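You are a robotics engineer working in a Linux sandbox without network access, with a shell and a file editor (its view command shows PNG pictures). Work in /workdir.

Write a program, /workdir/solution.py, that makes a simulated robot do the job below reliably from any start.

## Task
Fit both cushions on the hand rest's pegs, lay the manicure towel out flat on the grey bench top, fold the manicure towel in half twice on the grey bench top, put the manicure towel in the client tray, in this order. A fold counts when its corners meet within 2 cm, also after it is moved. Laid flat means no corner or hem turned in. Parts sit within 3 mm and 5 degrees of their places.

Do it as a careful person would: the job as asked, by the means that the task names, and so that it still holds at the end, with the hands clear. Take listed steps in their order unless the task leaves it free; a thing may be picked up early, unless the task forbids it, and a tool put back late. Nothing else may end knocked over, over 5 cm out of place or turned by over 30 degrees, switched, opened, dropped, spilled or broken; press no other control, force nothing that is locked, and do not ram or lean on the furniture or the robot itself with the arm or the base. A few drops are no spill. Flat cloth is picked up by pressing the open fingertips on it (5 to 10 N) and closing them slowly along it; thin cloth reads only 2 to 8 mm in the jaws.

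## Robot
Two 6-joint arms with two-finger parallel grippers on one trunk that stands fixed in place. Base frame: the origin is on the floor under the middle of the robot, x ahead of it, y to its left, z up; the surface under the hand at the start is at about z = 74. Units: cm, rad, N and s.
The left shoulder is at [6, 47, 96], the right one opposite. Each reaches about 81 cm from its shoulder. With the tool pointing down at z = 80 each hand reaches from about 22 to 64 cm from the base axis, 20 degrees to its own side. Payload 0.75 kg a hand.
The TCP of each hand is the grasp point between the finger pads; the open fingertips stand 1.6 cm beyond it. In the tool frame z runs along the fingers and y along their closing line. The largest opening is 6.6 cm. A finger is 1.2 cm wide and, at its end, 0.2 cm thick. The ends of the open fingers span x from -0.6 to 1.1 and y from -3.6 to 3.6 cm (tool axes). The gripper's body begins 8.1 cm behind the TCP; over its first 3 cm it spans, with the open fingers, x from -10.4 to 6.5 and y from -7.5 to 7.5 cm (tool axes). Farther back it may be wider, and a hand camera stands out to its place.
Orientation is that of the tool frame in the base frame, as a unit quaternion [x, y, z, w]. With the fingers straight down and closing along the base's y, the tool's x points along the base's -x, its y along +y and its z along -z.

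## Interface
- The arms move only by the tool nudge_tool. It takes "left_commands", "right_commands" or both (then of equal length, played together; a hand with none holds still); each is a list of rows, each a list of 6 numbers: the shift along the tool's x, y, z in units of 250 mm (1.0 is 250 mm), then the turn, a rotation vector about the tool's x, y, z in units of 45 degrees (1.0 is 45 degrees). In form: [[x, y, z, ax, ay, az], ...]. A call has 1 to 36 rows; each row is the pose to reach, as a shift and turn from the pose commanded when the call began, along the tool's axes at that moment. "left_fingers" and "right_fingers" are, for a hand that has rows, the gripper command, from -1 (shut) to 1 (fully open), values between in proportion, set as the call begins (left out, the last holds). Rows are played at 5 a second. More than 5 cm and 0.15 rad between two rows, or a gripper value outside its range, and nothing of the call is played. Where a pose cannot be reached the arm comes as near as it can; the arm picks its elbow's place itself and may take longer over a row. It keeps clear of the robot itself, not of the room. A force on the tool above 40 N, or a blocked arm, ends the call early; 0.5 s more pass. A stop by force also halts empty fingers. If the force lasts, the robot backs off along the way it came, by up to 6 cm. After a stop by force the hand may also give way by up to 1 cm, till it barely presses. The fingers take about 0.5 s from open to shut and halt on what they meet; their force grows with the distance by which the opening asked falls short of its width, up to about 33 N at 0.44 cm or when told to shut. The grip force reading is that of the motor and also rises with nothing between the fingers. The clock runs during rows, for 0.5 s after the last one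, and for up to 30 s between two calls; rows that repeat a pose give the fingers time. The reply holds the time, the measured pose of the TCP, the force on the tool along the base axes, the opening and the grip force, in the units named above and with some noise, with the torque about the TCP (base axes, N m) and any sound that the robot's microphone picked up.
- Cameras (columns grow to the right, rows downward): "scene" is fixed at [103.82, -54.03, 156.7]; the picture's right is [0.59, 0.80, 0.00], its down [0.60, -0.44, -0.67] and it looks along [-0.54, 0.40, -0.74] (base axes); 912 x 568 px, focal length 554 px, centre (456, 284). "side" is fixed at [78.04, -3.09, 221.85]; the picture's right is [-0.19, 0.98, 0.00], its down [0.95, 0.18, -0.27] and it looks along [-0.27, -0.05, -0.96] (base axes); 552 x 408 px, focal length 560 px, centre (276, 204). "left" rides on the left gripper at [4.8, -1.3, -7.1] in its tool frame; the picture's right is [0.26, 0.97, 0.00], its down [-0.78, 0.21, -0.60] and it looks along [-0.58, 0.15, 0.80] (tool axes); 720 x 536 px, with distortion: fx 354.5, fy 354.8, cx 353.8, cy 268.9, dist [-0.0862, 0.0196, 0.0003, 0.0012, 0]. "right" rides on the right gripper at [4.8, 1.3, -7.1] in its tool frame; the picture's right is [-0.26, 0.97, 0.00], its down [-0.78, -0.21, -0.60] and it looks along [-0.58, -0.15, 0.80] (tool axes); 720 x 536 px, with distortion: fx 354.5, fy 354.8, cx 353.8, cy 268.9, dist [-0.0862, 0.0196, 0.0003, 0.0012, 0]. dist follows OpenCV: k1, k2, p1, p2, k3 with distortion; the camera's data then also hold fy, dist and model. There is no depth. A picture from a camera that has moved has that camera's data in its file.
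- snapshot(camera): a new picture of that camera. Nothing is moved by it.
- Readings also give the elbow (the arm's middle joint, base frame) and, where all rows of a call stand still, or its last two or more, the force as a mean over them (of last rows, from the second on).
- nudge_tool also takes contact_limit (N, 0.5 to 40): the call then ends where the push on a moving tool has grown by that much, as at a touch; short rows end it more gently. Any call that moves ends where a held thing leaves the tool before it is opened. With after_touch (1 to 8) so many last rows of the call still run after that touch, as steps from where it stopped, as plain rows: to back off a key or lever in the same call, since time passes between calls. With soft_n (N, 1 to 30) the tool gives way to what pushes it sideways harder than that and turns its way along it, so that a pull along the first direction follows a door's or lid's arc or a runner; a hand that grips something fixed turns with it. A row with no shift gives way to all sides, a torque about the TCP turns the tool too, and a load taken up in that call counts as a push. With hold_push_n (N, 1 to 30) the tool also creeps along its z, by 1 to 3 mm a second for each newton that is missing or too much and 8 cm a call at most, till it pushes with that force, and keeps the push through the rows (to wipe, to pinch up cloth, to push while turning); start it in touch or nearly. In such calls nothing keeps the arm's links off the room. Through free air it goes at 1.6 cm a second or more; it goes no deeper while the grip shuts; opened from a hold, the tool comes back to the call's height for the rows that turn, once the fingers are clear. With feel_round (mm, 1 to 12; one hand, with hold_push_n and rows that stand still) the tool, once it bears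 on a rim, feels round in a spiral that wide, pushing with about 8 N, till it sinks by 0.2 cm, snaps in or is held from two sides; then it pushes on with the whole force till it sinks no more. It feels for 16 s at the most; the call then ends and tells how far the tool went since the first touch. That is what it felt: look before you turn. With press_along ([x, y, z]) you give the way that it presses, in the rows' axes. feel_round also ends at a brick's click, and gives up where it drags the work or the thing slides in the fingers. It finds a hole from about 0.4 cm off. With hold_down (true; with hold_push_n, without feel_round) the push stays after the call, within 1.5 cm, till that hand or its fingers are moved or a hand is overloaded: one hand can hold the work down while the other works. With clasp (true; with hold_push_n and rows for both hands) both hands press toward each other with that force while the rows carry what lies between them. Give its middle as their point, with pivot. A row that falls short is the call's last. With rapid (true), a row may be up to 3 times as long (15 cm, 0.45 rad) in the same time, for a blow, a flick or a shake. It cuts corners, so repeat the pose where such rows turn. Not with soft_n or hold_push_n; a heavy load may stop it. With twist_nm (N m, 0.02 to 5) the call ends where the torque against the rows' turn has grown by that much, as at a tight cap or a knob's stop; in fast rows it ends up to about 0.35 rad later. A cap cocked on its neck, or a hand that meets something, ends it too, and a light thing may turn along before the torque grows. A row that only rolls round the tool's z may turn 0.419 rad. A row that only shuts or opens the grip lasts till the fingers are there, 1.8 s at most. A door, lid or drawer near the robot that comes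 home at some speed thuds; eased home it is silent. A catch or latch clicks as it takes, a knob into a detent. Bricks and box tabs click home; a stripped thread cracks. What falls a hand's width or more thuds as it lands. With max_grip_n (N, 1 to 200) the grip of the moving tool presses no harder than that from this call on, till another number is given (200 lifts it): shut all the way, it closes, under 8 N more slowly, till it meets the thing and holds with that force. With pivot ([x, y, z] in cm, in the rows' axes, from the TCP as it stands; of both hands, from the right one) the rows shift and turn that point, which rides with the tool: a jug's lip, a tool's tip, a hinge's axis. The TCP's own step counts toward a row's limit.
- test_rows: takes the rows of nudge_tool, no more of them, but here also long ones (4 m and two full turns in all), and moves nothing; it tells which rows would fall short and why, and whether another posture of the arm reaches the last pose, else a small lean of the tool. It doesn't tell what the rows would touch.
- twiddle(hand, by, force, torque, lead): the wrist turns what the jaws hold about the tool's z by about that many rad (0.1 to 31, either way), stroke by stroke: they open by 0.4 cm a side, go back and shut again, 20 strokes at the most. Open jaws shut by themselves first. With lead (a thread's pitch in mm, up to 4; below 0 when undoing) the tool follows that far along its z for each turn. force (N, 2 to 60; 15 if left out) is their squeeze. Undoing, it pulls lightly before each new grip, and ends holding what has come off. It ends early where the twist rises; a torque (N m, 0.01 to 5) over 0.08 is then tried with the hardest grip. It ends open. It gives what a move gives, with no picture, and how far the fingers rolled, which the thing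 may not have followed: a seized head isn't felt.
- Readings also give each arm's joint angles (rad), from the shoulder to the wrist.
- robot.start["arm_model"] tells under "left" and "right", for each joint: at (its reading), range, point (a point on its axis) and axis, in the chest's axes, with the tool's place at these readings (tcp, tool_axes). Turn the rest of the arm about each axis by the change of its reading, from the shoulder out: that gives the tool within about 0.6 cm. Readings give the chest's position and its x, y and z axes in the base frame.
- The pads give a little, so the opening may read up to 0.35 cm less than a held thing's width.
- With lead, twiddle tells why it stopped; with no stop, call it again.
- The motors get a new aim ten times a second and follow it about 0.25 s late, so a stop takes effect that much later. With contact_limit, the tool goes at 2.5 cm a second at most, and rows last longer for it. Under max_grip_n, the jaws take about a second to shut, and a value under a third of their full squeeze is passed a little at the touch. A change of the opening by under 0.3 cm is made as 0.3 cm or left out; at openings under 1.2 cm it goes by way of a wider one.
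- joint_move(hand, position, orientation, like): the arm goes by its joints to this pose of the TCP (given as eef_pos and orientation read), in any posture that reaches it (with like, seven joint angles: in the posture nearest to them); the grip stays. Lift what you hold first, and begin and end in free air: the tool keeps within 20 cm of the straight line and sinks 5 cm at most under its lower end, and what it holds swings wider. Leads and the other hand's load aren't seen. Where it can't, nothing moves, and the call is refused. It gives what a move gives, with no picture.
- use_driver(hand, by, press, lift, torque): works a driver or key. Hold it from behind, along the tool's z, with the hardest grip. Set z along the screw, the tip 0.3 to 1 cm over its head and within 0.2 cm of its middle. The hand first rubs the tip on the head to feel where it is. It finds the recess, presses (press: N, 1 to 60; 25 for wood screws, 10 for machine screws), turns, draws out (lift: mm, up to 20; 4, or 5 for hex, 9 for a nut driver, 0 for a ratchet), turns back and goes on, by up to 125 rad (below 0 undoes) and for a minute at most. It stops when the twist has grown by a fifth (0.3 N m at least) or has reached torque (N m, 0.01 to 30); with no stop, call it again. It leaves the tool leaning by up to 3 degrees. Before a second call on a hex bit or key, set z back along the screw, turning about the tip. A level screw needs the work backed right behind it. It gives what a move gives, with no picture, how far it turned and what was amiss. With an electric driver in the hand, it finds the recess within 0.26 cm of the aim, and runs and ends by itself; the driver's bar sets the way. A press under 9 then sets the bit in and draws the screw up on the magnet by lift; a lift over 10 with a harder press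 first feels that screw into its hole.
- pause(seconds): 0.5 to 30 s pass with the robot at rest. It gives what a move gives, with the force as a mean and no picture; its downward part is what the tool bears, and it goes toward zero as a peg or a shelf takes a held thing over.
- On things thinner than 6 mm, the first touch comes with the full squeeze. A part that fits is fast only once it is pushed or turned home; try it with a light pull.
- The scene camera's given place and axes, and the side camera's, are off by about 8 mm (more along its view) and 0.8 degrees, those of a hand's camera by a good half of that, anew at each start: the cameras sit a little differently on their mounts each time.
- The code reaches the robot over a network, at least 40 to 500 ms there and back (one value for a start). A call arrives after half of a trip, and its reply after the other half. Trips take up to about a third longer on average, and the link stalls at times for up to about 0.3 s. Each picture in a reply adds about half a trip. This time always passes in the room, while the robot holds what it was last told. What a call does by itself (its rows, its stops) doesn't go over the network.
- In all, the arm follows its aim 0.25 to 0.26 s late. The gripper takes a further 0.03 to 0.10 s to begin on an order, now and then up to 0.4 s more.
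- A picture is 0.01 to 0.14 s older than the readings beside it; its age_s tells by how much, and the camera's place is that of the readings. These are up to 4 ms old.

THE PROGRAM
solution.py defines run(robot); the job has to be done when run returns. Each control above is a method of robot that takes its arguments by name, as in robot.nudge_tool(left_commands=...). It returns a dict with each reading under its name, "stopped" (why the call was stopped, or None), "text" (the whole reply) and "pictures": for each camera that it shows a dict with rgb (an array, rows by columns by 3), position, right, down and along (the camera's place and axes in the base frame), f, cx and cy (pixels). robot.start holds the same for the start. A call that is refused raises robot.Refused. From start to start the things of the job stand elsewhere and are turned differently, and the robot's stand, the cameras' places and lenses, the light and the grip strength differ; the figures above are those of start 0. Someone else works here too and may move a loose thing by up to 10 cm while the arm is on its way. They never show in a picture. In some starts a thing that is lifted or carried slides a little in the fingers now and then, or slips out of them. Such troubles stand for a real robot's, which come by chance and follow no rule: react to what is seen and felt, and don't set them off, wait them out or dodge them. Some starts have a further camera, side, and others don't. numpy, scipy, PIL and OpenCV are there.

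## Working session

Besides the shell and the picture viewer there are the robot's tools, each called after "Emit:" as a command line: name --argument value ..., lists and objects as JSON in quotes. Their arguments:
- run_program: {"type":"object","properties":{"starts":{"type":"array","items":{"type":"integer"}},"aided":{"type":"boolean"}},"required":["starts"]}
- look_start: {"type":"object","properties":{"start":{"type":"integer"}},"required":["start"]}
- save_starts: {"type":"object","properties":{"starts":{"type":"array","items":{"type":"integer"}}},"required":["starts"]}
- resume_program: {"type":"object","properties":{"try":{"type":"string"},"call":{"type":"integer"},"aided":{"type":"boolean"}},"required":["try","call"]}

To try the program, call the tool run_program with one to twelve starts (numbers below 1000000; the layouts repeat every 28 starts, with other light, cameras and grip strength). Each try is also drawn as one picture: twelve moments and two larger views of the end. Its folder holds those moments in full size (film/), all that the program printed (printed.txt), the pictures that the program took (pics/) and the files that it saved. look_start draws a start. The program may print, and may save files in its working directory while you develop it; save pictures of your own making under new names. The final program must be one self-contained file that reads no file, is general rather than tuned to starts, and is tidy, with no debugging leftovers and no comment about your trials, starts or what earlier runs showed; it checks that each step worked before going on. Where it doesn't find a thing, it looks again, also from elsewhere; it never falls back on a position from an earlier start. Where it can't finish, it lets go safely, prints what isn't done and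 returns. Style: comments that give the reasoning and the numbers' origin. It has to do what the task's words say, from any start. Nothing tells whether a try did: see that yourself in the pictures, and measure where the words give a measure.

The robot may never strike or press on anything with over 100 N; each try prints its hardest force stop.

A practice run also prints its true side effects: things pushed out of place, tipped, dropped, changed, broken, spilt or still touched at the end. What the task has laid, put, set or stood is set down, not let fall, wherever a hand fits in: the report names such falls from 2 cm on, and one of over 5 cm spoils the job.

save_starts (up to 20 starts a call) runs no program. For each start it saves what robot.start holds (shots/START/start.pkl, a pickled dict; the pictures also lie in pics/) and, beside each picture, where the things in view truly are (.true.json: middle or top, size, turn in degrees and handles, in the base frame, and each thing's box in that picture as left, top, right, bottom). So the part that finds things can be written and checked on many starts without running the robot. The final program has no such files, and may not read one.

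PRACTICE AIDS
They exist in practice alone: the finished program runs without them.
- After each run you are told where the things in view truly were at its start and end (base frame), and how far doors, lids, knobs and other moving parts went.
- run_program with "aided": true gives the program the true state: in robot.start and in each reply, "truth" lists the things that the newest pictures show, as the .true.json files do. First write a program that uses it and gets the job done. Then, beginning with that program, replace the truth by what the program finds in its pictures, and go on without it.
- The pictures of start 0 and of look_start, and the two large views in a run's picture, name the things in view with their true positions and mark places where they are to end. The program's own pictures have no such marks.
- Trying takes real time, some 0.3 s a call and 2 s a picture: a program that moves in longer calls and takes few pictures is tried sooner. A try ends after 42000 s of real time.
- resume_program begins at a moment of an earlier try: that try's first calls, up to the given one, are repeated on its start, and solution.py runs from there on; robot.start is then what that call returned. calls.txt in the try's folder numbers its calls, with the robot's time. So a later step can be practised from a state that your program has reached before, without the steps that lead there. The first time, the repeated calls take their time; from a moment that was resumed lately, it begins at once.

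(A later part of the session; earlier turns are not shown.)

Emit:
run_program --starts '[140,141,144,146,147,150,153,154,159,163]' --aided false

```text
start 140: the program ran to its end; ended at 2880 s after 1435 calls; force stops 0; side effects: none; picture: runs/096_start140/film.png
truly, at the start (base frame, cm): cushion middle [41.9, 29.2, 75.8], turned 138.0 degrees; cushion middle [49.0, 9.2, 75.8], turned -28.0 degrees; manicure towel middle [46.2, -9.8, 76.1], its own corners [[46.4, -2.0, 74.1], [36.1, -8.7, 74.1], [50.9, -13.9, 74.4], [48.3, -3.1, 77.5]], 23% lying open; grey bench top top [63.0, -10.0, 74.0], turned -90.0 degrees; tray top [50.3, -44.0, 74.4], turned -98.0 degrees; hand rest middle [59.0, 24.5, 77.1], turned -90.0 degrees
truly, at the end (base frame, cm): cushion middle [59.3, 28.8, 80.8], turned 89.0 degrees; cushion middle [59.2, 19.8, 80.8], turned -91.0 degrees; manicure towel middle [49.3, -43.7, 74.8], its own corners [[40.7, -36.1, 75.1], [40.3, -36.9, 75.1], [41.1, -36.1, 74.5], [42.4, -34.5, 75.1]], 28% lying open; grey bench top top [63.0, -10.0, 74.0], turned -90.0 degrees; tray top [50.5, -43.7, 74.4], turned -99.0 degrees; client tray middle [50.5, -43.7, 75.1], turned -99.0 degrees; hand rest middle [59.2, 24.2, 77.1], turned -91.0 degrees
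Folded twice; the corners show 1.7 cm apart.
In the tray; the corners show 2.2 cm apart.
A mishap with the towel at 938 s: the folded towel's corners lie 2.2 cm apart
A mishap with the towel at 1352 s: the towel has not opened out
A mishap with the towel at 1717 s: the towel is out of reach
A mishap with the towel at 2185 s: the towel has not opened out
Folded twice; the corners show 2.5 cm apart.
In the tray; the corners show 2.6 cm apart.
Not done: the towel is in the tray, but not folded neatly enough (the folded towel's corners lie 2.6 cm apart).

start 141: the program ran to its end; ended at 2790 s after 1506 calls; force stops 0; side effects: none; picture: runs/096_start141/film.png
truly, at the start (base frame, cm): cushion middle [37.7, 29.3, 75.8], turned -80.0 degrees; cushion middle [32.2, 17.8, 75.8], turned 97.0 degrees; manicure towel middle [41.0, -19.2, 76.0], its own corners [[39.1, -11.8, 74.1], [30.5, -22.7, 75.0], [48.5, -20.8, 74.1], [40.2, -11.8, 75.8]], 25% lying open; grey bench top top [53.0, -15.0, 74.0], turned -90.0 degrees; tray top [53.2, -54.4, 74.4], turned -70.0 degrees; hand rest middle [49.0, 19.5, 77.1], turned -90.0 degrees
truly, at the end (base frame, cm): cushion middle [49.0, 23.9, 80.8], turned -89.0 degrees; cushion middle [49.2, 14.9, 80.8], turned -89.0 degrees; manicure towel middle [51.1, -55.6, 74.9], its own corners [[40.2, -51.8, 76.0], [40.4, -52.3, 74.5], [41.2, -51.1, 74.8], [41.8, -50.5, 76.3]], 27% lying open; grey bench top top [53.0, -15.0, 74.0], turned -90.0 degrees; tray top [53.1, -55.1, 74.4], turned -73.0 degrees; hand rest middle [49.1, 19.4, 77.1], turned -89.0 degrees; client tray middle [53.1, -55.1, 75.1], turned -73.0 degrees
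Folded twice; the corners show 1.9 cm apart.
A mishap with the towel at 1049 s: the folded towel's corners lie 1.9 cm apart
A mishap with the towel at 2175 s: a corner or hem stays turned in
Folded twice; the corners show 1.8 cm apart.
In the tray; the corners show 2.1 cm apart.
Not done: the towel is in the tray, but not folded neatly enough (the folded towel's corners lie 2.1 cm apart).

start 144: the program ran to its end; ended at 2958 s after 1671 calls; force stops 0; side effects: none; picture: runs/096_start144/film.png
truly, at the start (base frame, cm): cushion middle [39.1, 32.7, 75.8], turned -143.0 degrees; cushion middle [41.7, 12.3, 75.8], turned -164.0 degrees; manicure towel middle [41.4, -17.4, 76.0], its own corners [[40.7, -9.8, 74.1], [31.1, -18.6, 75.7], [49.8, -22.0, 74.1], [42.2, -10.0, 77.0]], 24% lying open; grey bench top top [58.0, -20.0, 74.0], turned -90.0 degrees; tray top [49.0, -59.7, 74.4], turned -74.0 degrees; hand rest middle [54.0, 14.5, 77.1], turned -90.0 degrees
truly, at the end (base frame, cm): cushion middle [54.1, 18.8, 80.8], turned 90.0 degrees; cushion middle [54.1, 9.8, 80.8], turned 90.0 degrees; manicure towel middle [36.7, -14.8, 74.6], its own corners [[45.5, -7.7, 75.9], [44.1, -6.5, 74.6], [35.5, -2.3, 74.7], [33.9, -2.2, 74.2]], 31% lying open; grey bench top top [58.0, -20.0, 74.0], turned -90.0 degrees; tray top [48.7, -60.7, 74.4], turned -78.0 degrees; hand rest middle [54.1, 14.3, 77.1], turned -90.0 degrees; client tray middle [48.7, -60.7, 75.1], turned -78.0 degrees
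Pinching again: at 0.26 cm the jaws hold one layer at most.
A mishap with the towel at 836 s: the towel's layers do not lie on each other
Folded twice; the corners show 2.8 cm apart.
A mishap with the towel at 1317 s: the folded towel's corners lie 2.8 cm apart
A mishap with the towel at 2392 s: a corner or hem stays turned in
Pinching again: at 0.26 cm the jaws hold one layer at most.
Pinching again: at 0.26 cm the jaws hold one layer at most.
A mishap with the towel at 2928 s: the towel's layers do not lie on each other
Not done: the towel is not folded and in the tray (every attempt has gone wrong).

start 146: the program ran to its end; ended at 980 s after 535 calls; force stops 0; side effects: none; picture: runs/096_start146/film.png
truly, at the start (base frame, cm): cushion middle [35.4, 38.2, 75.8], turned 82.0 degrees; cushion middle [42.7, 25.5, 75.8], turned 124.0 degrees; manicure towel middle [53.3, -9.3, 76.0], its own corners [[53.7, -2.4, 74.1], [43.0, -7.1, 74.1], [60.0, -18.7, 74.1], [55.7, -2.6, 76.1]], 26% lying open; grey bench top top [58.0, -5.0, 74.0], turned -90.0 degrees; tray top [58.2, -34.3, 74.4], turned -63.0 degrees; hand rest middle [54.0, 29.5, 77.1], turned -90.0 degrees
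truly, at the end (base frame, cm): cushion middle [54.0, 25.0, 80.8], turned -90.0 degrees; cushion middle [54.1, 34.0, 80.8], turned 90.0 degrees; manicure towel middle [59.3, -33.4, 74.8], its own corners [[70.2, -34.0, 75.9], [70.6, -33.8, 74.5], [70.5, -33.6, 74.7], [70.6, -33.4, 74.8]], 26% lying open; grey bench top top [58.0, -5.0, 74.0], turned -90.0 degrees; tray top [58.3, -33.7, 74.4], turned -62.0 degrees; hand rest middle [54.0, 29.5, 77.1], turned -90.0 degrees; client tray middle [58.3, -33.7, 75.1], turned -62.0 degrees
Folded twice; the corners show 1.7 cm apart.
In the tray; the corners show 1.3 cm apart.

start 147: the program ran to its end; ended at 1130 s after 617 calls; force stops 1, the hardest at 42 N; side effects: none; picture: runs/096_start147/film.png
truly, at the start (base frame, cm): cushion middle [32.0, 28.7, 75.8], turned -72.0 degrees; cushion middle [36.6, 6.5, 75.8], turned -4.0 degrees; manicure towel middle [37.4, -17.9, 76.1], its own corners [[38.6, -9.6, 74.1], [26.7, -15.4, 75.0], [45.4, -26.3, 74.1], [40.7, -11.5, 76.3]], 26% lying open; grey bench top top [48.0, -10.0, 74.0], turned -90.0 degrees; tray top [48.5, -47.3, 74.4], turned -93.0 degrees; hand rest middle [44.0, 24.5, 77.1], turned -90.0 degrees; client tray middle [48.5, -47.3, 75.1], turned -93.0 degrees
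truly, at the end (base frame, cm): cushion middle [44.2, 19.8, 80.8], turned 90.0 degrees; cushion middle [44.2, 28.8, 80.8], turned -90.0 degrees; manicure towel middle [48.5, -47.1, 74.8], its own corners [[41.8, -38.2, 75.6], [41.3, -38.6, 74.5], [41.2, -38.7, 74.6], [41.2, -38.4, 74.7]], 26% lying open; grey bench top top [48.0, -10.0, 74.0], turned -90.0 degrees; tray top [49.1, -47.0, 74.4], turned -96.0 degrees; hand rest middle [44.2, 24.3, 77.1], turned -90.0 degrees; client tray middle [49.1, -47.0, 75.1], turned -96.0 degrees
Trying again: a move was stopped: stopped in row 1 (left hand): the force on the tool passed its limit at 42 N (the readings are from after the stop); the commanded pose is now the measured one
Trying again: the hand rest has been moved
Folded twice; the corners show 1.3 cm apart.
In the tray; the corners show 1.2 cm apart.

start 150: the program ran to its end; ended at 2913 s after 1675 calls; force stops 0; side effects: none; picture: runs/096_start150/film.png
truly, at the start (base frame, cm): cushion middle [33.8, 27.3, 75.8], turned -94.0 degrees; cushion middle [39.4, 15.3, 75.8], turned 106.0 degrees; manicure towel middle [40.9, -7.5, 75.9], its own corners [[38.9, -1.0, 74.2], [31.4, -12.8, 75.7], [49.2, -8.7, 74.1], [38.9, -0.5, 75.6]], 25% lying open; grey bench top top [53.0, -5.0, 74.0], turned -90.0 degrees; tray top [51.6, -31.2, 74.4], turned -94.0 degrees; hand rest middle [49.0, 29.5, 77.1], turned -90.0 degrees; client tray middle [51.6, -31.2, 75.1], turned -94.0 degrees
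truly, at the end (base frame, cm): cushion middle [49.0, 34.0, 80.8], turned 89.0 degrees; cushion middle [49.0, 25.0, 80.8], turned 90.0 degrees; manicure towel middle [39.6, -5.9, 74.7], its own corners [[46.3, 13.7, 74.6], [38.1, -19.7, 76.0], [33.9, -25.4, 74.1], [28.3, 12.8, 74.1]], 60% lying open; grey bench top top [53.0, -5.0, 74.0], turned -90.0 degrees; tray top [51.9, -31.6, 74.4], turned -96.0 degrees; hand rest middle [49.0, 29.5, 77.1], turned -90.0 degrees; client tray middle [51.9, -31.6, 75.1], turned -96.0 degrees
A mishap with the towel at 550 s: the hands do not get the ends of a long edge
A mishap with the towel at 1544 s: a corner or hem stays turned in
A mishap with the towel at 1681 s: the towel has slipped out of the fingers
A mishap with the towel at 2883 s: a corner or hem stays turned in
Not done: the towel is not folded and in the tray (every attempt has gone wrong).

start 153: the program ran to its end; ended at 3203 s after 1847 calls; force stops 0; side effects: none; picture: runs/096_start153/film.png
truly, at the start (base frame, cm): cushion middle [45.2, 40.9, 75.8], turned -173.0 degrees; cushion middle [36.1, 14.7, 75.8], turned -70.0 degrees; manicure towel middle [51.5, -9.2, 75.9], its own corners [[47.0, -1.9, 74.2], [41.2, -14.9, 75.0], [62.8, -12.1, 74.1], [50.4, -2.0, 76.2]], 29% lying open; grey bench top top [58.0, -10.0, 74.0], turned -90.0 degrees; tray top [49.7, -41.4, 74.4], turned -85.0 degrees; hand rest middle [54.0, 24.5, 77.1], turned -90.0 degrees; client tray middle [49.7, -41.4, 75.1], turned -85.0 degrees
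truly, at the end (base frame, cm): cushion middle [53.9, 29.1, 80.8], turned 89.0 degrees; cushion middle [53.9, 20.1, 80.8], turned -90.0 degrees; manicure towel middle [45.4, -10.8, 74.2], its own corners [[60.6, 8.1, 74.1], [54.3, -29.5, 76.3], [30.9, -29.7, 74.4], [35.0, 7.7, 74.1]], 96% lying open; grey bench top top [58.0, -10.0, 74.0], turned -90.0 degrees; tray top [49.8, -40.9, 74.4], turned -89.0 degrees; client tray middle [49.8, -40.9, 75.1], turned -89.0 degrees; hand rest middle [53.9, 24.6, 77.1], turned -91.0 degrees
Folded twice; the corners show 2.5 cm apart.
A mishap with the towel at 1055 s: the folded towel's corners lie 2.5 cm apart
Folded twice; the corners show 1.8 cm apart.
A mishap with the towel at 1987 s: the folded towel's corners lie 1.8 cm apart
A mishap with the towel at 3172 s: a corner or hem stays turned in
Not done: the towel is not folded and in the tray (every attempt has gone wrong).

start 154: the program ran to its end; ended at 772 s after 387 calls; force stops 0; side effects: none; picture: runs/096_start154/film.png
truly, at the start (base frame, cm): cushion middle [30.4, 45.4, 75.8], turned -99.0 degrees; cushion middle [31.5, 12.8, 75.8], turned 128.0 degrees; manicure towel middle [34.5, -4.7, 75.8], its own corners [[36.3, 2.1, 74.1], [24.9, -1.0, 75.3], [41.0, -12.9, 74.1], [38.4, 1.3, 76.1]], 23% lying open; grey bench top top [43.0, -5.0, 74.0], turned -90.0 degrees; tray top [41.3, -44.4, 74.4], turned -80.0 degrees; hand rest middle [39.0, 29.5, 77.1], turned -90.0 degrees; client tray middle [41.3, -44.4, 75.1], turned -80.0 degrees
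truly, at the end (base frame, cm): cushion middle [39.0, 25.2, 80.8], turned 90.0 degrees; cushion middle [39.1, 34.1, 80.8], turned 89.0 degrees; manicure towel middle [40.0, -44.1, 74.8], its own corners [[30.7, -37.8, 74.6], [31.0, -37.2, 75.0], [30.3, -37.8, 74.9], [30.3, -38.3, 74.8]], 27% lying open; grey bench top top [43.0, -5.0, 74.0], turned -90.0 degrees; tray top [41.7, -44.8, 74.4], turned -82.0 degrees; hand rest middle [39.0, 29.7, 77.1], turned -91.0 degrees; client tray middle [41.7, -44.8, 75.1], turned -82.0 degrees
Folded twice; the corners show 1.3 cm apart.
In the tray; the corners show 1.3 cm apart.

start 159: the program ran to its end; ended at 1503 s after 760 calls; force stops 0; side effects: none; picture: runs/096_start159/film.png
truly, at the start (base frame, cm): cushion middle [39.3, 34.8, 75.8], turned 89.0 degrees; cushion middle [38.2, 11.8, 75.8], turned -70.0 degrees; manicure towel middle [37.9, -9.3, 75.8], its own corners [[37.7, -2.7, 74.2], [27.4, -11.8, 74.5], [40.8, -13.0, 74.6], [36.1, -3.0, 76.7]], 25% lying open; grey bench top top [53.0, -10.0, 74.0], turned -90.0 degrees; tray top [51.6, -36.5, 74.4], turned -88.0 degrees; hand rest middle [49.0, 24.5, 77.1], turned -90.0 degrees; client tray middle [51.6, -36.5, 75.1], turned -88.0 degrees
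truly, at the end (base frame, cm): cushion middle [49.3, 29.0, 80.8], turned 89.0 degrees; cushion middle [49.1, 20.0, 80.8], turned -91.0 degrees; manicure towel middle [50.0, -36.6, 74.8], its own corners [[40.4, -30.1, 74.7], [40.4, -30.6, 75.0], [41.1, -29.9, 76.4], [40.5, -30.1, 74.5]], 25% lying open; grey bench top top [53.0, -10.0, 74.0], turned -90.0 degrees; tray top [51.6, -37.0, 74.4], turned -91.0 degrees; hand rest middle [49.2, 24.5, 77.1], turned -91.0 degrees; client tray middle [51.6, -37.0, 75.1], turned -91.0 degrees
Pinching again: at 0.23 cm the jaws hold one layer at most.
Pinching again: at 0.21 cm the jaws hold one layer at most.
A mishap with the towel at 854 s: the towel's layers do not lie on each other
Folded twice; the corners show 1.8 cm apart.
In the tray; the corners show 1.8 cm apart.

start 163: the program ran to its end; ended at 1950 s after 1133 calls; force stops 0; side effects: none; picture: runs/096_start163/film.png
truly, at the start (base frame, cm): cushion middle [42.2, 38.5, 75.8], turned 146.0 degrees; cushion middle [39.4, 10.3, 75.8], turned -71.0 degrees; manicure towel middle [40.9, -21.6, 76.1], its own corners [[40.6, -13.0, 74.1], [30.1, -20.3, 74.4], [47.8, -30.3, 74.1], [44.3, -15.5, 75.1]], 25% lying open; grey bench top top [53.0, -15.0, 74.0], turned -90.0 degrees; tray top [44.7, -44.3, 74.4], turned -84.0 degrees; hand rest middle [49.0, 19.5, 77.1], turned -90.0 degrees; client tray middle [44.7, -44.3, 75.1], turned -84.0 degrees
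truly, at the end (base frame, cm): cushion middle [49.1, 14.9, 80.8], turned 90.0 degrees; cushion middle [49.1, 23.9, 80.8], turned -90.0 degrees; manicure towel middle [42.7, -44.0, 74.8], its own corners [[33.3, -37.2, 75.0], [33.3, -38.2, 75.4], [34.0, -37.3, 75.5], [33.4, -37.3, 74.8]], 26% lying open; grey bench top top [53.0, -15.0, 74.0], turned -90.0 degrees; tray top [44.6, -44.7, 74.4], turned -86.0 degrees; client tray middle [44.6, -44.7, 75.1], turned -86.0 degrees; hand rest middle [49.1, 19.4, 77.1], turned -90.0 degrees
A mishap with the towel at 1146 s: a corner or hem stays turned in
Folded twice; the corners show 1.4 cm apart.
In the tray; the corners show 0.9 cm apart.
```

```bash
cd /workdir; for s in 140 141 144 146 147 150 153 154 159 163; do echo $s $(ls runs/096_start$s/pics/*.png | wc -l); done; cat dev/pp.py; cat dev/zz.py
```

```text
140 182
141 159
144 172
146 86
147 108
150 182
153 192
154 75
159 102
163 126
# raw pictures: COLS RUN:name,name,...
import sys,cv2,numpy as np,glob
ims=[]
for a in sys.argv[2:]:
    run,names=a.split(':')
    for n in names.split(','):
        f=glob.glob(f'/workdir/runs/{run}/pics/{n}_*.png')[0] if n.isdigit() else glob.glob(f'/workdir/runs/{run}/film/{n[1:]}_*.png')[0]
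        im=cv2.resize(cv2.imread(f),(720,536)); cv2.putText(im,run[-3:]+':'+n,(4,30),0,1.1,(0,255,255),2); ims.append(im)
cols=int(sys.argv[1]); w=1800//cols; h=w*536//720; o=[cv2.resize(i,(w,h),interpolation=cv2.INTER_AREA) for i in ims]; o+=[o[0]*0]*(-len(o)%cols)
cv2.imwrite('/workdir/v/a.png',np.vstack([np.hstack(o[i:i+cols]) for i in range(0,len(o),cols)]))
import sys,cv2,numpy as np,glob
ims=[]
for a in sys.argv[2:]:
    run,names=a.split(':')
    for n in names.split(','):
        im=cv2.imread(glob.glob(f'/workdir/runs/{run}/pics/{n}_*.png')[0]).astype(float)
        m=((im[...,0]+im[...,2])/2-im[...,1]>14)&(im[...,0]>im[...,1]+8); ys,xs=np.nonzero(cv2.erode(m.astype(np.uint8),np.ones((7,7))))
        cx,cy=(xs.min()+xs.max())//2,(ys.min()+ys.max())//2; r=220
        c=cv2.warpAffine(im,np.float32([[1,0,r-cx],[0,1,r-cy]]),(2*r,2*r)); mu=im[m].mean()
        c=np.clip((c-mu)*2.2+130,0,255).astype(np.uint8); cv2.putText(c,run[-3:]+':'+n,(4,24),0,.8,(0,255,255),2); ims.append(c)
cols=int(sys.argv[1]); o=ims+[ims[0]*0]*(-len(ims)%cols)
cv2.imwrite('/workdir/v/a.png',np.vstack([np.hstack(o[i:i+cols]) for i in range(0,len(o),cols)]))
```

```bash
cd /workdir; sed -n '/^def fit_patch/,$p' src/82_sight.py | grep -v "# DEBUG"; sed -n '/^def pinch_sheet/,/^def place_for_strip/p' src/87_fold.py | grep -v "# DEBUG"; grep -n "^def " src/85_spread.py src/87_fold.py
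```

```text
def fit_patch(points, place, half, spread=1.0, scales=(4, 2, 0.7, 0.25)):
    """The rectangle that an outline follows, from a guess of its place and half sizes."""
    points = points[box_distance(unplaced(place, points), half) < 10]
    if len(points) < 100:
        raise Failed("the towel is not where it was laid")
    values = {"place": np.array(place, float), "half": np.array(half, float)}

    def misfit(values, scale):
        return box_distance(unplaced(values["place"], points), values["half"])
    robust_fit([(["place", "half"], misfit)], values,
               {"place": (values["place"], PLACE_PRIOR), "half": (values["half"], spread)}, scales)
    # Ten edge points are under 1 cm of outline; fewer may be specks.
    flaw = np.sort(np.abs(misfit(values, 1)))[-10]
    return Patch(values["place"], values["half"], flaw)


def survey_patch(rig, place, half, distance, height):
    """A rectangle of cloth seen from over both of its ends, and each hand's part of its outline.

    The cameras sit 15 degrees round on the hands; the lean puts them right over the edges.
    """
    spots = {hand: (placed(place, np.array([0, side(hand) * (half[1] - 2)])),
                    place[2] - side(hand) * np.radians(105)) for hand in HANDS}
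    views = look_down(rig, spots, distance, lean=-0.12)
    edges = {hand: towel_edge(view, height) for hand, view in views.items()}
    # Seen at a slant from the other end, raised edges would be misplaced.
    edges = {hand: edge[side(hand) * unplaced(place, edge)[:, 1] > -4] for hand, edge in edges.items()}
    return fit_patch(np.concatenate(list(edges.values())), place, half), edges


def refit_patch(patch, points, scales=(0.7, 0.25)):
    """A patch moved onto a part of its outline, as one hand has seen it."""
    return fit_patch(points, patch.place, patch.half, spread=0.03, scales=scales)


def corner_of(patch, x, y, inset=0.0):
    """A patch's corner by the signs of its x and y, or a point that far inside it."""
    return placed(patch.place, (patch.half - inset / np.sqrt(2)) * [x, y])


def find_flaps(rig, view):
    """Up to two tips of the cloth that lies beyond the hands, the right one first.

    A tip is the outermost point for a wide fan of directions; each comes with their middle.
    """
    middle = (rig.tips("left") + rig.tips("right"))[:2] / 2
    points = np.r_[towel_edge(view) - middle, [[0, 0]]]
    points = points[norm(points) < 36]
    angles = np.radians(np.arange(-75, 76, 3))
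    outermost = points[np.argmax(points @ direction(angles), 0)]
    tips = []
    for fan in sorted(norm(outermost[:, None] - outermost) < 1.2, key=sum, reverse=True):
        tip = outermost[fan].mean(0)
        if fan.sum() >= 4 and tip[0] > 9 and all(norm(middle + tip - t.place) > 6 for t in tips):
            tips.append(Tip(middle + tip, angles[fan].mean()))
    return sorted(tips[:2], key=lambda tip: tip.place[1])


def hem_contrast(view, start, way):
    """How clearly a thin line shows on the towel for 10 cm from a place on, about along a way.

    The line is the side of a hem that lies on other cloth.
    """
    light = np.log(view.rgb.mean(-1) + 6)
    cloth = cv2.morphologyEx(view.mask("towel"), cv2.MORPH_CLOSE, np.ones((5, 5), np.uint8))
    along, across = np.linspace(1, 11, 72)[:, None], np.arange(-2, 2, 0.06)
    best = 0.0
    for skew in np.arange(-0.25, 0.26, 0.02):
        offsets = (across + skew * along)[..., None]
        points = start + along[..., None] * way + offsets * way[::-1] * [1, -1]
        pixels = view.pixels(np.dstack([points, np.full(offsets.shape, BENCH_Z + 0.3)]))[0]
        strips = sample(light, pixels).reshape(6, -1, len(across)).mean(1)
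        lines = gaussian_filter1d(strips, 7, axis=1) - gaussian_filter1d(strips, 1, axis=1)
        on_cloth = sample(cloth, pixels).reshape(6, -1, len(across)).all(1)
        lines *= gaussian_filter1d(on_cloth * 1.0, 7, axis=1) > 0.98
        best = max(best, np.abs(np.median(lines, 0))[18:-18].max())
    return best


def upper_flap(view, tips):
    """The side of the flap that lies on top: from the notch between the tips its hem runs on."""
    right, left = tips["right"].place, tips["left"].place
    middle, to_left, gap = (left + right) / 2, unit(left - right), norm(left - right)
    edge = np.r_[towel_edge(view), [middle]]
    between = edge[(norm(edge - middle) < 0.6 * gap) & (np.abs((edge - middle) @ to_left) < 0.4 * gap)]
    notch = between[np.argmin(between @ (to_left[::-1] * [1, -1]))]
    ring = edge[np.abs(norm(edge - notch) - 3) < 1] - notch
    scores = {}
    for hand, tip in tips.items():
        flank = ring[side(hand) * ring @ to_left > 0]
        way = -unit(flank.mean(0) if len(flank) else tip.place - notch)
        # A hem that faces away from the camera hardly shows even if it is on top.
        facing = side(hand) * way[::-1] * [-1, 1] @ unit(view.pose.p[:2] - notch)
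        scores[hand] = hem_contrast(view, notch, way) - 0.012 * np.clip(3 * facing, 0, 1)
    return max(scores, key=scores.get)


src/85_spread.py:15:def pinch_heap(rig, hand):
src/85_spread.py:37:def take_heap(rig, room):
src/85_spread.py:55:def pinch_tip(rig, hand, tip, within=9.0, lean=0.0):
src/85_spread.py:67:def dip(rig, room, heading, height):
src/85_spread.py:97:def take_diagonal(rig, room, by_tip):
src/85_spread.py:118:def corner_station(rig, middle, width, headings):
src/85_spread.py:124:def hoist(rig, room, headings):
src/85_spread.py:134:def shake_out(rig, length, end, way, headings, slack, short=0.0):
src/85_spread.py:147:def change_over(rig, room):
src/85_spread.py:176:def take_long_edge(rig, room):
src/85_spread.py:206:def survey_sheet(rig, place, short=0.75):
src/85_spread.py:231:def uncurl(rig, curl):
src/85_spread.py:264:def pinch_sheet(rig, patches, beyond):
src/85_spread.py:280:def near_corners(edges):
src/85_spread.py:299:def lay_away(rig, room, headings):
src/85_spread.py:308:def lay_sheet(rig, room, pinches):
src/85_spread.py:331:def flatten(rig, room):
src/87_fold.py:18:def fold_stations(rig, pinches, yaw, width):
src/87_fold.py:38:def lift_fold(rig, pinches, yaw, height, pull):
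src/87_fold.py:51:def strip_pinches(place, lean):
src/87_fold.py:61:def best_strip_pinches(rig, place):
src/87_fold.py:72:def place_for_strip(rig, room):
src/87_fold.py:86:def first_fold(rig, room, sheet, edges):
src/87_fold.py:108:def survey_strip(rig, place):
src/87_fold.py:117:def pinch_layers(rig, pose, hands):
src/87_fold.py:129:def pinch_strip(rig, strip):
src/87_fold.py:146:def second_fold(rig, strip):
src/87_fold.py:164:def fold_pose(xy, height, yaw):
src/87_fold.py:169:def grip_fold(rig, place):
src/87_fold.py:191:def smooth_packet(rig, place):
src/87_fold.py:214:def survey_packet(rig, place, floor):
src/87_fold.py:235:def check_corners(packet, limit):
```

```bash
cd /workdir; for s in 153 150 141 163 144; do echo $s; ls runs/096_start$s/pics/*.png | xargs -n1 basename | sed 's/.png//; s/_left/L/; s/_right/R/; s/_scene/S/; s/_side/D/' | tr '\n' ' '; echo; done; head -c 600 runs/096_start153/calls.txt; cat runs/096_start153/pics/100_*.json | head -c 700
```

```text
153
000L 000R 000S 000D 003L 006L 008L 011L 013L 016L 018L 020L 023L 028R 031R 033R 035R 038R 040S 041D 042S 044L 047L 049L 056L 061L 062S 068L 074L 077L 078S 080L 082L 085L 091L 096L 097S 1033L 1034R 1071L 1072R 1110L 1111R 1148L 1149R 118L 1192R 119S 1210R 1213S 1216L 1232R 1235R 1238S 1241R 1244S 1247L 1261R 1266S 1269L 1284R 1289S 1292L 1307R 1309R 1312R 1337S 1338D 1344L 1370L 1371R 1410L 1411R 1447L 1448R 144L 145S 1462L 1463R 1504L 1505R 1544L 1545R 155L 1562L 1563R 1601L 1602R 160L 163L 1640L 1641R 165S 166D 1676L 1677R 167S 168S 170R 1714L 1715R 172S 173S 1746L 1747R 176R 1783L 1784R 1819L 1820R 1857L 1858R 1898S 1900R 1903S 1910R 197S 200L 217R 220R 224S 227R 231S 238R 242S 249R 252S 255L 273R 276R 282S 285L 300R 303R 309S 312L 328R 330R 334R 362S 363D 368R 396L 397R 435L 436R 481L 482R 497L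 498R 534L 535R 572L 573R 589L 590R 624L 625R 670R 688R 691S 694L 710R 713R 716S 719R 722S 725L 741R 746S 749L 765R 770S 773L 789R 791R 794R 816R 821S 824L 838R 840R 843R 868S 869D 875L 901L 902R 948L 949R 992L 993R 
150
000L 000R 000S 000D 003L 006L 008L 011L 013L 016L 018L 020L 023L 025L 030R 033R 035R 037R 040S 041D 042S 044L 047L 049L 055L 060L 061S 067L 073L 075L 076S 078L 081L 083L 089L 094L 095S 099L 1011R 1013R 1016R 1043S 1046L 105L 1060R 1063R 1066S 1069R 1072S 1075L 108L 1091R 1094R 1099S 1102L 110S 1116R 111D 1121S 1124L 112S 113S 1141R 1146S 1149L 115R 1164R 1166R 1169R 117S 1193S 1194D 1200L 120L 1228L 1229R 1243L 1244R 1277L 1278R 1315L 1316R 1350L 1351R 137R 1389L 1390R 140S 1428L 1429R 143R 1465L 1466R 147S 1504L 1505R 1543L 1544R 155R 1582L 1583R 158S 1610L 1611R 1650L 1651R 165R 1689L 1690R 169S 1726S 1728R 172L 1731S 1738R 189R 195S 198L 214R 216R 219R 245R 247R 249R 274R 276R 279R 302R 304R 306R 330R 332R 334R 366S 369L 384R 387S 390R 393S 396L 412R 414R 416R 442S 443D 449L 477L 478R 505L 506R 543L 544R 582L 583R 619L 620R 664L 665R 681L 682R 722L 723R 760L 761R 777L 778R 814L 815R 850L 851R 892L 893R 928L 929R 964S 967L 981R 984R 987S 990R 993S 996L 
141
000L 000R 000S 000D 003L 006L 008L 011L 013L 016L 018L 020L 026R 028R 031R 033R 036R 038S 039D 040S 042L 045L 047L 058L 064L 065S 084L 090L 093L 094S 096L 098L 1013L 1014R 101L 1052L 1053R 1088L 1089R 109L 1130L 1131R 114L 115S 1173L 1174R 1189L 1190R 1223L 1224R 1262S 1265L 1279R 1282R 1285S 1288R 1291S 1294L 1308R 1310R 1313R 1337S 1338D 1344L 1369L 1370R 1412L 1413R 1426L 1427R 145L 1463L 1464R 146S 1511R 1528R 1530R 1532R 1544R 1546R 1548R 1551S 1558R 1561S 1568R 159L 164L 166L 168S 169D 170S 171S 173R 175S 176S 179R 203S 206L 222R 225S 228R 233S 240R 244S 251R 254S 257L 273R 275R 279R 304R 306R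 309R 335S 336D 342L 368L 369R 408L 409R 449L 450R 486L 487R 529L 530R 566L 567R 615R 634R 637S 640L 656R 659S 662R 665S 668L 684R 687R 692S 695L 711R 713R 716R 741S 742D 748L 775L 776R 811L 812R 850L 851R 891L 892R 930L 931R 970L 971R 
163
000L 000R 000S 000D 003L 006L 008L 011L 013L 016L 018L 020L 023L 028R 031R 033R 035R 038R 040S 041D 042S 044L 046L 049L 057L 062L 063S 072L 079L 081L 082S 084L 087L 090L 096L 1010L 1011R 101L 102S 1050L 1051R 1066L 1067R 1101L 1102R 113L 1147R 1166R 1168R 1170R 1180R 1182R 1184R 1188S 1195R 119L 121L 123S 124D 125S 126S 128R 130S 131S 134R 158S 161L 180R 183S 186R 191S 198R 202S 205L 223R 225R 228R 256S 257D 262R 294L 295R 334L 335R 370L 371R 408L 409R 445L 446R 481L 482R 521L 522R 563L 564R 598L 599R 634L 635R 669L 670R 703L 704R 744S 747L 761R 764R 767S 770R 773S 776L 790R 792R 795R 821S 822D 827R 852L 853R 891L 892R 930L 931R 972L 973R 
144
000L 000R 000S 000D 003L 006L 008L 011L 013L 016L 018L 020L 026R 028R 031R 033R 036R 038S 039D 040S 042L 045L 047L 054L 060L 061S 071L 088L 089S 098L 1016L 1017R 104L 1057L 1058R 107L 108S 1093L 1094R 110L 1133L 1134R 113L 1153L 1154R 115L 1193L 1194R 121L 1231L 1232R 1266L 1267R 126L 127S 1307L 1308R 1323L 1324R 1359L 1360R 1396L 1397R 1441S 1444L 1458R 1461R 1464S 1467R 1470S 1473L 1487R 1489R 1492R 1516S 1517D 1523L 152L 153S 1551L 1552R 1590L 1591R 1625L 1626R 1706R 1723R 1726S 1728R 1732S 1739R 173L 174S 180L 185L 187L 190S 191D 192S 193S 195R 197S 198S 201R 221S 224L 240R 243R 246S 249R 252S 259R 263S 266L 282R 284R 288R 316S 317D 323L 350L 351R 390L 391R 434L 435R 467L 468R 529R 547R 550S 553L 567R 570R 574S 577R 580S 583L 599R 601R 604R 630S 631D 637L 663L 664R 703L 704R 740L 741R 786R 805R 808S 811L 826R 829R 832S 835R 838S 841L 856R 858R 861R 889S 890D 896L 921L 922R 960L 961R 977L 978R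 
1 2.5 s nudge_tool
2 4.6 s nudge_tool
3 4.7 s snapshot
4 7.4 s nudge_tool
5 7.5 s snapshot
6 10.5 s nudge_tool
7 10.6 s snapshot
8 13.7 s nudge_tool
9 13.8 s snapshot
10 17.2 s nudge_tool
11 17.3 s snapshot
12 19.6 s nudge_tool
13 19.7 s snapshot
14 22.0 s nudge_tool
15 22.2 s snapshot
16 23.8 s nudge_tool
17 23.9 s snapshot
18 25.6 s nudge_tool
19 25.8 s snapshot
20 26.9 s nudge_tool
21 31.3 s nudge_tool
22 34.9 s nudge_tool
23 35.1 s snapshot
24 37.3 s nudge_tool
25 37.5 s snapshot
26 39.6 s nudge_tool
27 39.7 s snapshot
28 41.8 s nudge_tool
29 42.0 s snapshot
30 44.5 s nudge_tool
31 44.6 s cat: 'runs/096_start153/pics/100_*.json': No such file or directory
```

```bash
cd /workdir; sed -n '200,380p' src/85_spread.py | grep -v "# DEBUG"; cat > dev/sheet.py <<'E'
import sys,cv2,numpy as np,glob
ims=[]
for a in sys.argv[2:]:
    run,names=a.split(':')
    for n in names.split(','):
        f=glob.glob(f'/workdir/runs/096_start{run}/pics/{n}_*.png')[0]
        im=cv2.imread(f).astype(float)
        m=((im[...,0]+im[...,2])/2-im[...,1]>14)&(im[...,0]>im[...,1]+8); mu=im[m].mean() if m.any() else 128
        im=np.clip((im-mu)*1.8+130,0,255).astype(np.uint8)
        cv2.putText(im,run+':'+n,(4,30),0,1.1,(0,255,255),2); ims.append(cv2.resize(im,(720,536)))
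cols=int(sys.argv[1]); w=2000//cols; h=w*536//720; o=[cv2.resize(i,(w,h),interpolation=cv2.INTER_AREA) for i in ims]; o+=[o[0]*0]*(-len(o)%cols)
cv2.imwrite('/workdir/v/a.png',np.vstack([np.hstack(o[i:i+cols]) for i in range(0,len(o),cols)]))
E
python3 dev/sheet.py 6 163:294,295,334,335,370,371,408,409,445,446,481,482,521,522,563,564,598,599,634,635,669,670,703,704
```

```text
EDGE_OPENING = 5.2      # for a pinch at an edge of the spread towel
LIP = 1.4               # the cloth left outside a pinch along the hem, for a fingertip to stand on
HEM_HANG = 22.6         # from such a pinch to the far hem; part of the ridge hangs out of the jaws
Curl = namedtuple("Curl", "hand tip depth")     # a corner that is turned in by some depth


def survey_sheet(rig, place, short=0.75):
    """The towel as it lies, each hand's part of its outline, and its curled corners.

    Those are `short` cm or more off their places.  The towel is flat if there are none;
    where more than its corners is amiss, they are None.
    """
    sheet, edges = survey_patch(rig, place, SHEET_HALF, 30, 0.2)
    # A hem that is turned in by 1 cm takes that much from the outline.
    if sheet.flaw > 3.5 or np.abs(sheet.half - SHEET_HALF).max() > 0.45:
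        return sheet, edges, None
    curls = []
    for hand, edge in edges.items():
        own = refit_patch(sheet, edge)
        inside = -box_distance(unplaced(own.place, edge), own.half)
        for x in (-1, 1):
            tip = Tip(corner_of(own, x, side(hand)), own.place[2] + np.arctan2(side(hand), x))
            gaps = norm(edge - tip.place)
            # A flat tip shows to within 0.3 cm.  One that is only hidden leaves no cut across it.
            if gaps.min() > short and inside[gaps < gaps.min() + 1].max() > 0.4:
                curls.append(Curl(hand, tip, gaps.min()))
    explained = 0.7 * max((curl.depth for curl in curls), default=0)
    return sheet, edges, curls if sheet.flaw < 1.05 + explained else None


def uncurl(rig, curl):
    """Turn a corner out and press it flat; False if the hand cannot get at it.

    The shut fingers hover inside the curl and open along the corner's diagonal, which moves
    one of them outward at an even height.
    """
    hand, outward = curl.hand, direction(curl.tip.outward)
    last = 0.7 + MAX_OPENING / 2    # from here the outer finger stands 0.7 cm inside the tip
    first = max(last, 2 * curl.depth + 1.2)
    try:
        pose = level_pose(rig, hand, curl.tip.place - last * outward, curl.tip.outward + np.pi / 2,
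                          MAX_OPENING, period=np.pi, stiffness=5)
    except Failed:
        return False
    along = pose.R[:2, 1] @ outward
    if abs(along) < 0.97 or clearance(pose, MAX_OPENING, [rest_obstacle(rig)]) < 0.7:
        return False
    start = pose.shifted(np.r_[(last - first) * outward, 0])
    rig.rise([hand], 10)
    rig.travel({hand: start.shifted(10 * UP)}, grips={hand: 0.3})
    rig.settle(hand, start.shifted(1.6 * UP), 0.2)
    rig.move(hand, start.shifted(0.4 * UP), speed=0.4)
    bear(rig, hand, start.apply(TIP), rows=6)
    hover(rig, hand, 0.5)
    rig.hold([hand], 4, {hand: MAX_OPENING})
    rig.move(hand, Pose(np.r_[pose.p[:2], rig.pose(hand).p[2]], pose.R), speed=0.5)
    bear(rig, hand, pose.apply(TIP), roll=-0.03 * along, rows=10)
    rig.move(hand, rig.pose(hand).shifted(5 * UP), speed=1.0)
    return True


def pinch_sheet(rig, patches, beyond):
    """Pinch both short edges some cm beyond their middles, each as its own hand has seen it."""
    pinches = {}
    for hand, own in patches.items():
        xy = placed(own.place, np.array([beyond, side(hand) * (own.half[1] - 2)]))
        pinches[hand] = level_pose(rig, hand, xy, own.place[2] - side(hand) * np.pi / 2, EDGE_OPENING,
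                                   stiffness=5)
    rig.travel({hand: pose.shifted(6 * UP) for hand, pose in pinches.items()},
               grips={hand: EDGE_OPENING for hand in HANDS}, max_grip_n=33)
    for hand in HANDS:
        press(rig, hand, pinches[hand])
    shut(rig, HANDS)
    return pinches


def near_corners(edges):
    """For each hand the whole towel as its near corner suggests, and whether that hem is flat."""
    patches, flat = {}, True
    for hand, edge in edges.items():
        if len(edge) < 100:
            raise Failed("the towel has not opened out")
        signs = np.array([-1, side(hand)])
        tip = edge[np.argmax(edge @ signs)]
        guess = Patch(np.r_[tip - signs * SHEET_HALF, 0], SHEET_HALF, np.inf)
        own = refit_patch(guess, edge[norm(edge - tip) < 11], scales=(2, 0.7, 0.25))
        square = own.flaw < 1.4 and abs(own.place[2]) < 0.5    # a small curl leaves room to pinch
        patches[hand], flat = own if square else guess, flat and square
    hem = norm(corner_of(patches["left"], -1, 1) - corner_of(patches["right"], -1, -1))
    if hem < 30:    # with a quarter of it tucked away, a pinch there would only tangle it
        raise Failed("the towel has not opened out")
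    return patches, flat and abs(hem - TOWEL_LONG) < 2


def lay_away(rig, room, headings):
    """Lay the hoisted towel down with its free hem near the robot; its place."""
    hem = np.array([max(room.edge + 6, 29.5), room.sheet[1] - 1.5])
    # Stopping short keeps the left gripper's body over the cushions.
    shake_out(rig, HEM_HANG + 1, hem + [22, 0], 1, headings, slack=0.5, short=4)
    release(rig, HANDS)
    return np.r_[hem + [SHEET_HALF[0], 0], 0]


def lay_sheet(rig, room, pinches):
    """Lift the towel by the ridge along its near hem and lay it out flat; its place."""
    def station(xy, height, width, tilt=0.0):
        return {hand: reach_pose(rig, hand, at_height(xy + [0, side(hand) * width / 2], height),
                                 about_y(tilt) @ square[hand]) for hand in HANDS}
    square = {hand: about_z(-wrap(angle_of(pose.R[:, 1]), np.pi)) @ pose.R for hand, pose in pinches.items()}
    end = room.sheet + [LIP + 8, 0]
    rig.rise(HANDS, 4, speed=1.5)
    carry(rig, [station(end + [3, 0], 28, span(rig) - 0.8)], 2)
    stretch(rig)
    width = span(rig)
    shake(rig)
    # The fingers land backing off by 1 cm and pointing toward the robot, so that the lip of
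    # cloth under them lands that way too.  Then they tip over onto it and stroke the ridge out.
    lay(rig, lambda distance, height: station(end + [distance - 1, 0], max(height, 2), width, 0.2 * (height < 9)),
        HEM_HANG, ramp=7, speed=3.2)
    carry(rig, [station(end - [0.3, 0], 0.9, width, 0.2), station(end, 0.5, width, -0.08)], 0.7)
    unpinch(rig, HANDS, 4.0, stroke=6.5, apart=0.7)
    return np.r_[room.sheet + [SHEET_HALF[0], 0], 0]


def flatten(rig, room):
    """From the towel hoisted by a long edge to the flat one's patch and outlines.

    A corner or hem that lies under the towel can stay so however often it is laid.  Then the
    towel is turned round, which also turns it over and brings that part on top.
    """
    place, neatly = lay_away(rig, room, BY_LONG_EDGE), False
    for _ in range(12):
        sheet, edges, curls = survey_sheet(rig, place)
        if curls and sum(uncurl(rig, curl) for curl in curls):
            sheet, edges, curls = survey_sheet(rig, place, short=1.0)   # turned out, a tip may stand up
        if curls == []:
            return sheet, edges
        patches, flat_hem = near_corners(edges)
        pinches = pinch_sheet(rig, patches, LIP + EDGE_OPENING / 2 - SHEET_HALF[0])
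        if not holds(rig, HANDS):
            unpinch(rig, HANDS, EDGE_OPENING)
        elif flat_hem and not neatly:
            place, neatly = lay_sheet(rig, room, pinches), True
        else:
            hoist(rig, room, BY_HEM)
            place, neatly = lay_away(rig, room, BY_HEM), False
    raise Failed("a corner or hem stays turned in")
```

View /workdir/v/a.png

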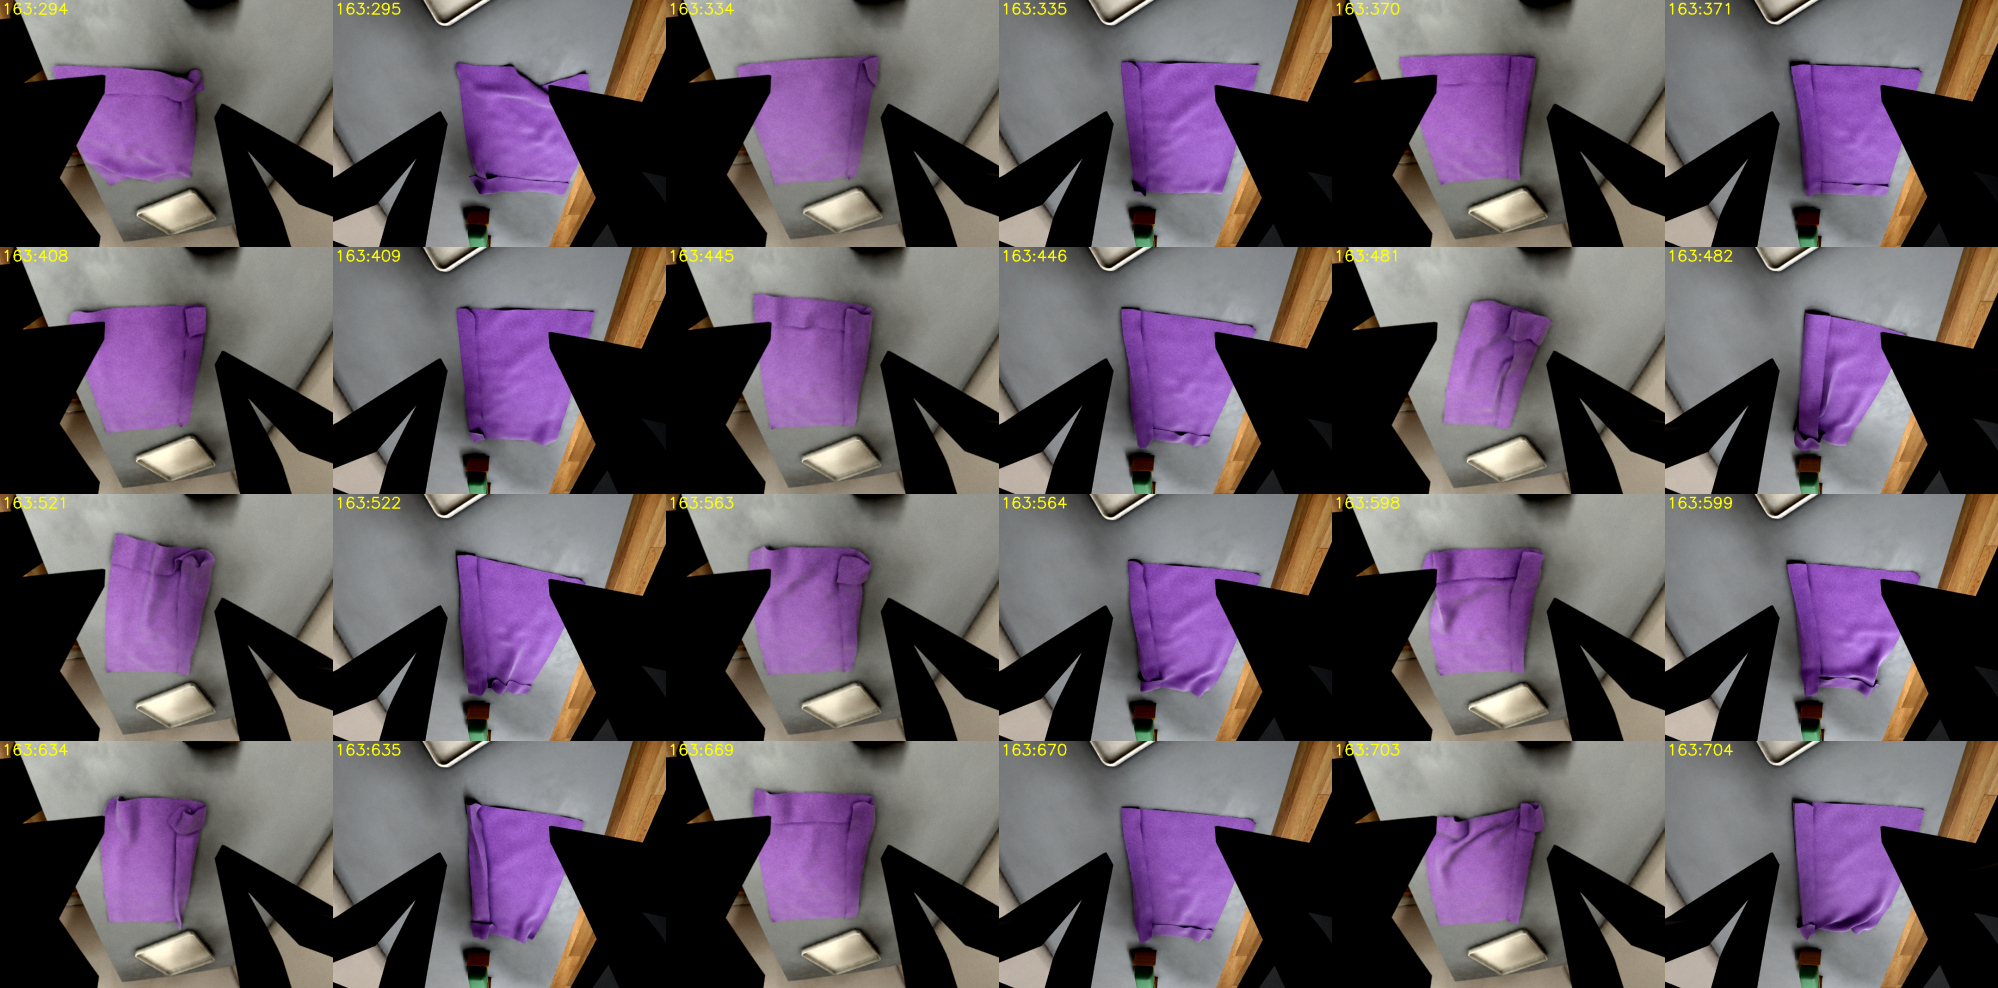

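```bash
cd /workdir; python3 dev/sheet.py 6 153:1370,1371,1410,1411,1447,1448,1462,1463,1504,1505,1544,1545,1562,1563,1601,1602,1640,1641,1676,1677,1714,1715,1746,1747,1783,1784,1819,1820,1857,1858; cp v/a.png v/b1.png; python3 dev/sheet.py 6 150:477,478,505,506,543,544,582,583,619,620,664,665,681,682,722,723,760,761,777,778,814,815,850,851,892,893,928,929; cp v/a.png v/b2.png;  python3 dev/sheet.py 6 150:1228,1229,1243,1244,1277,1278,1315,1316,1350,1351,1389,1390,1428,1429,1465,1466,1504,1505,1543,1544,1582,1583,1610,1611,1650,1651,1689,1690; cp v/a.png v/b3.png; python3 dev/sheet.py 6 141:775,776,811,812,850,851,891,892,930,931,970,971,1013,1014,1052,1053,1088,1089,1130,1131,1173,1174,1189,1190,1223,1224; cp v/a.png v/b4.png; python3 dev/sheet.py 6 144:921,922,960,961,977,978,1016,1017,1057,1058,1093,1094,1133,1134,1153,1154,1193,1194,1231,1232,1266,1267,1307,1308,1323,1324,1359,1360,1396,1397; cp v/a.png v/b5.png
```

```text
(no output)
```

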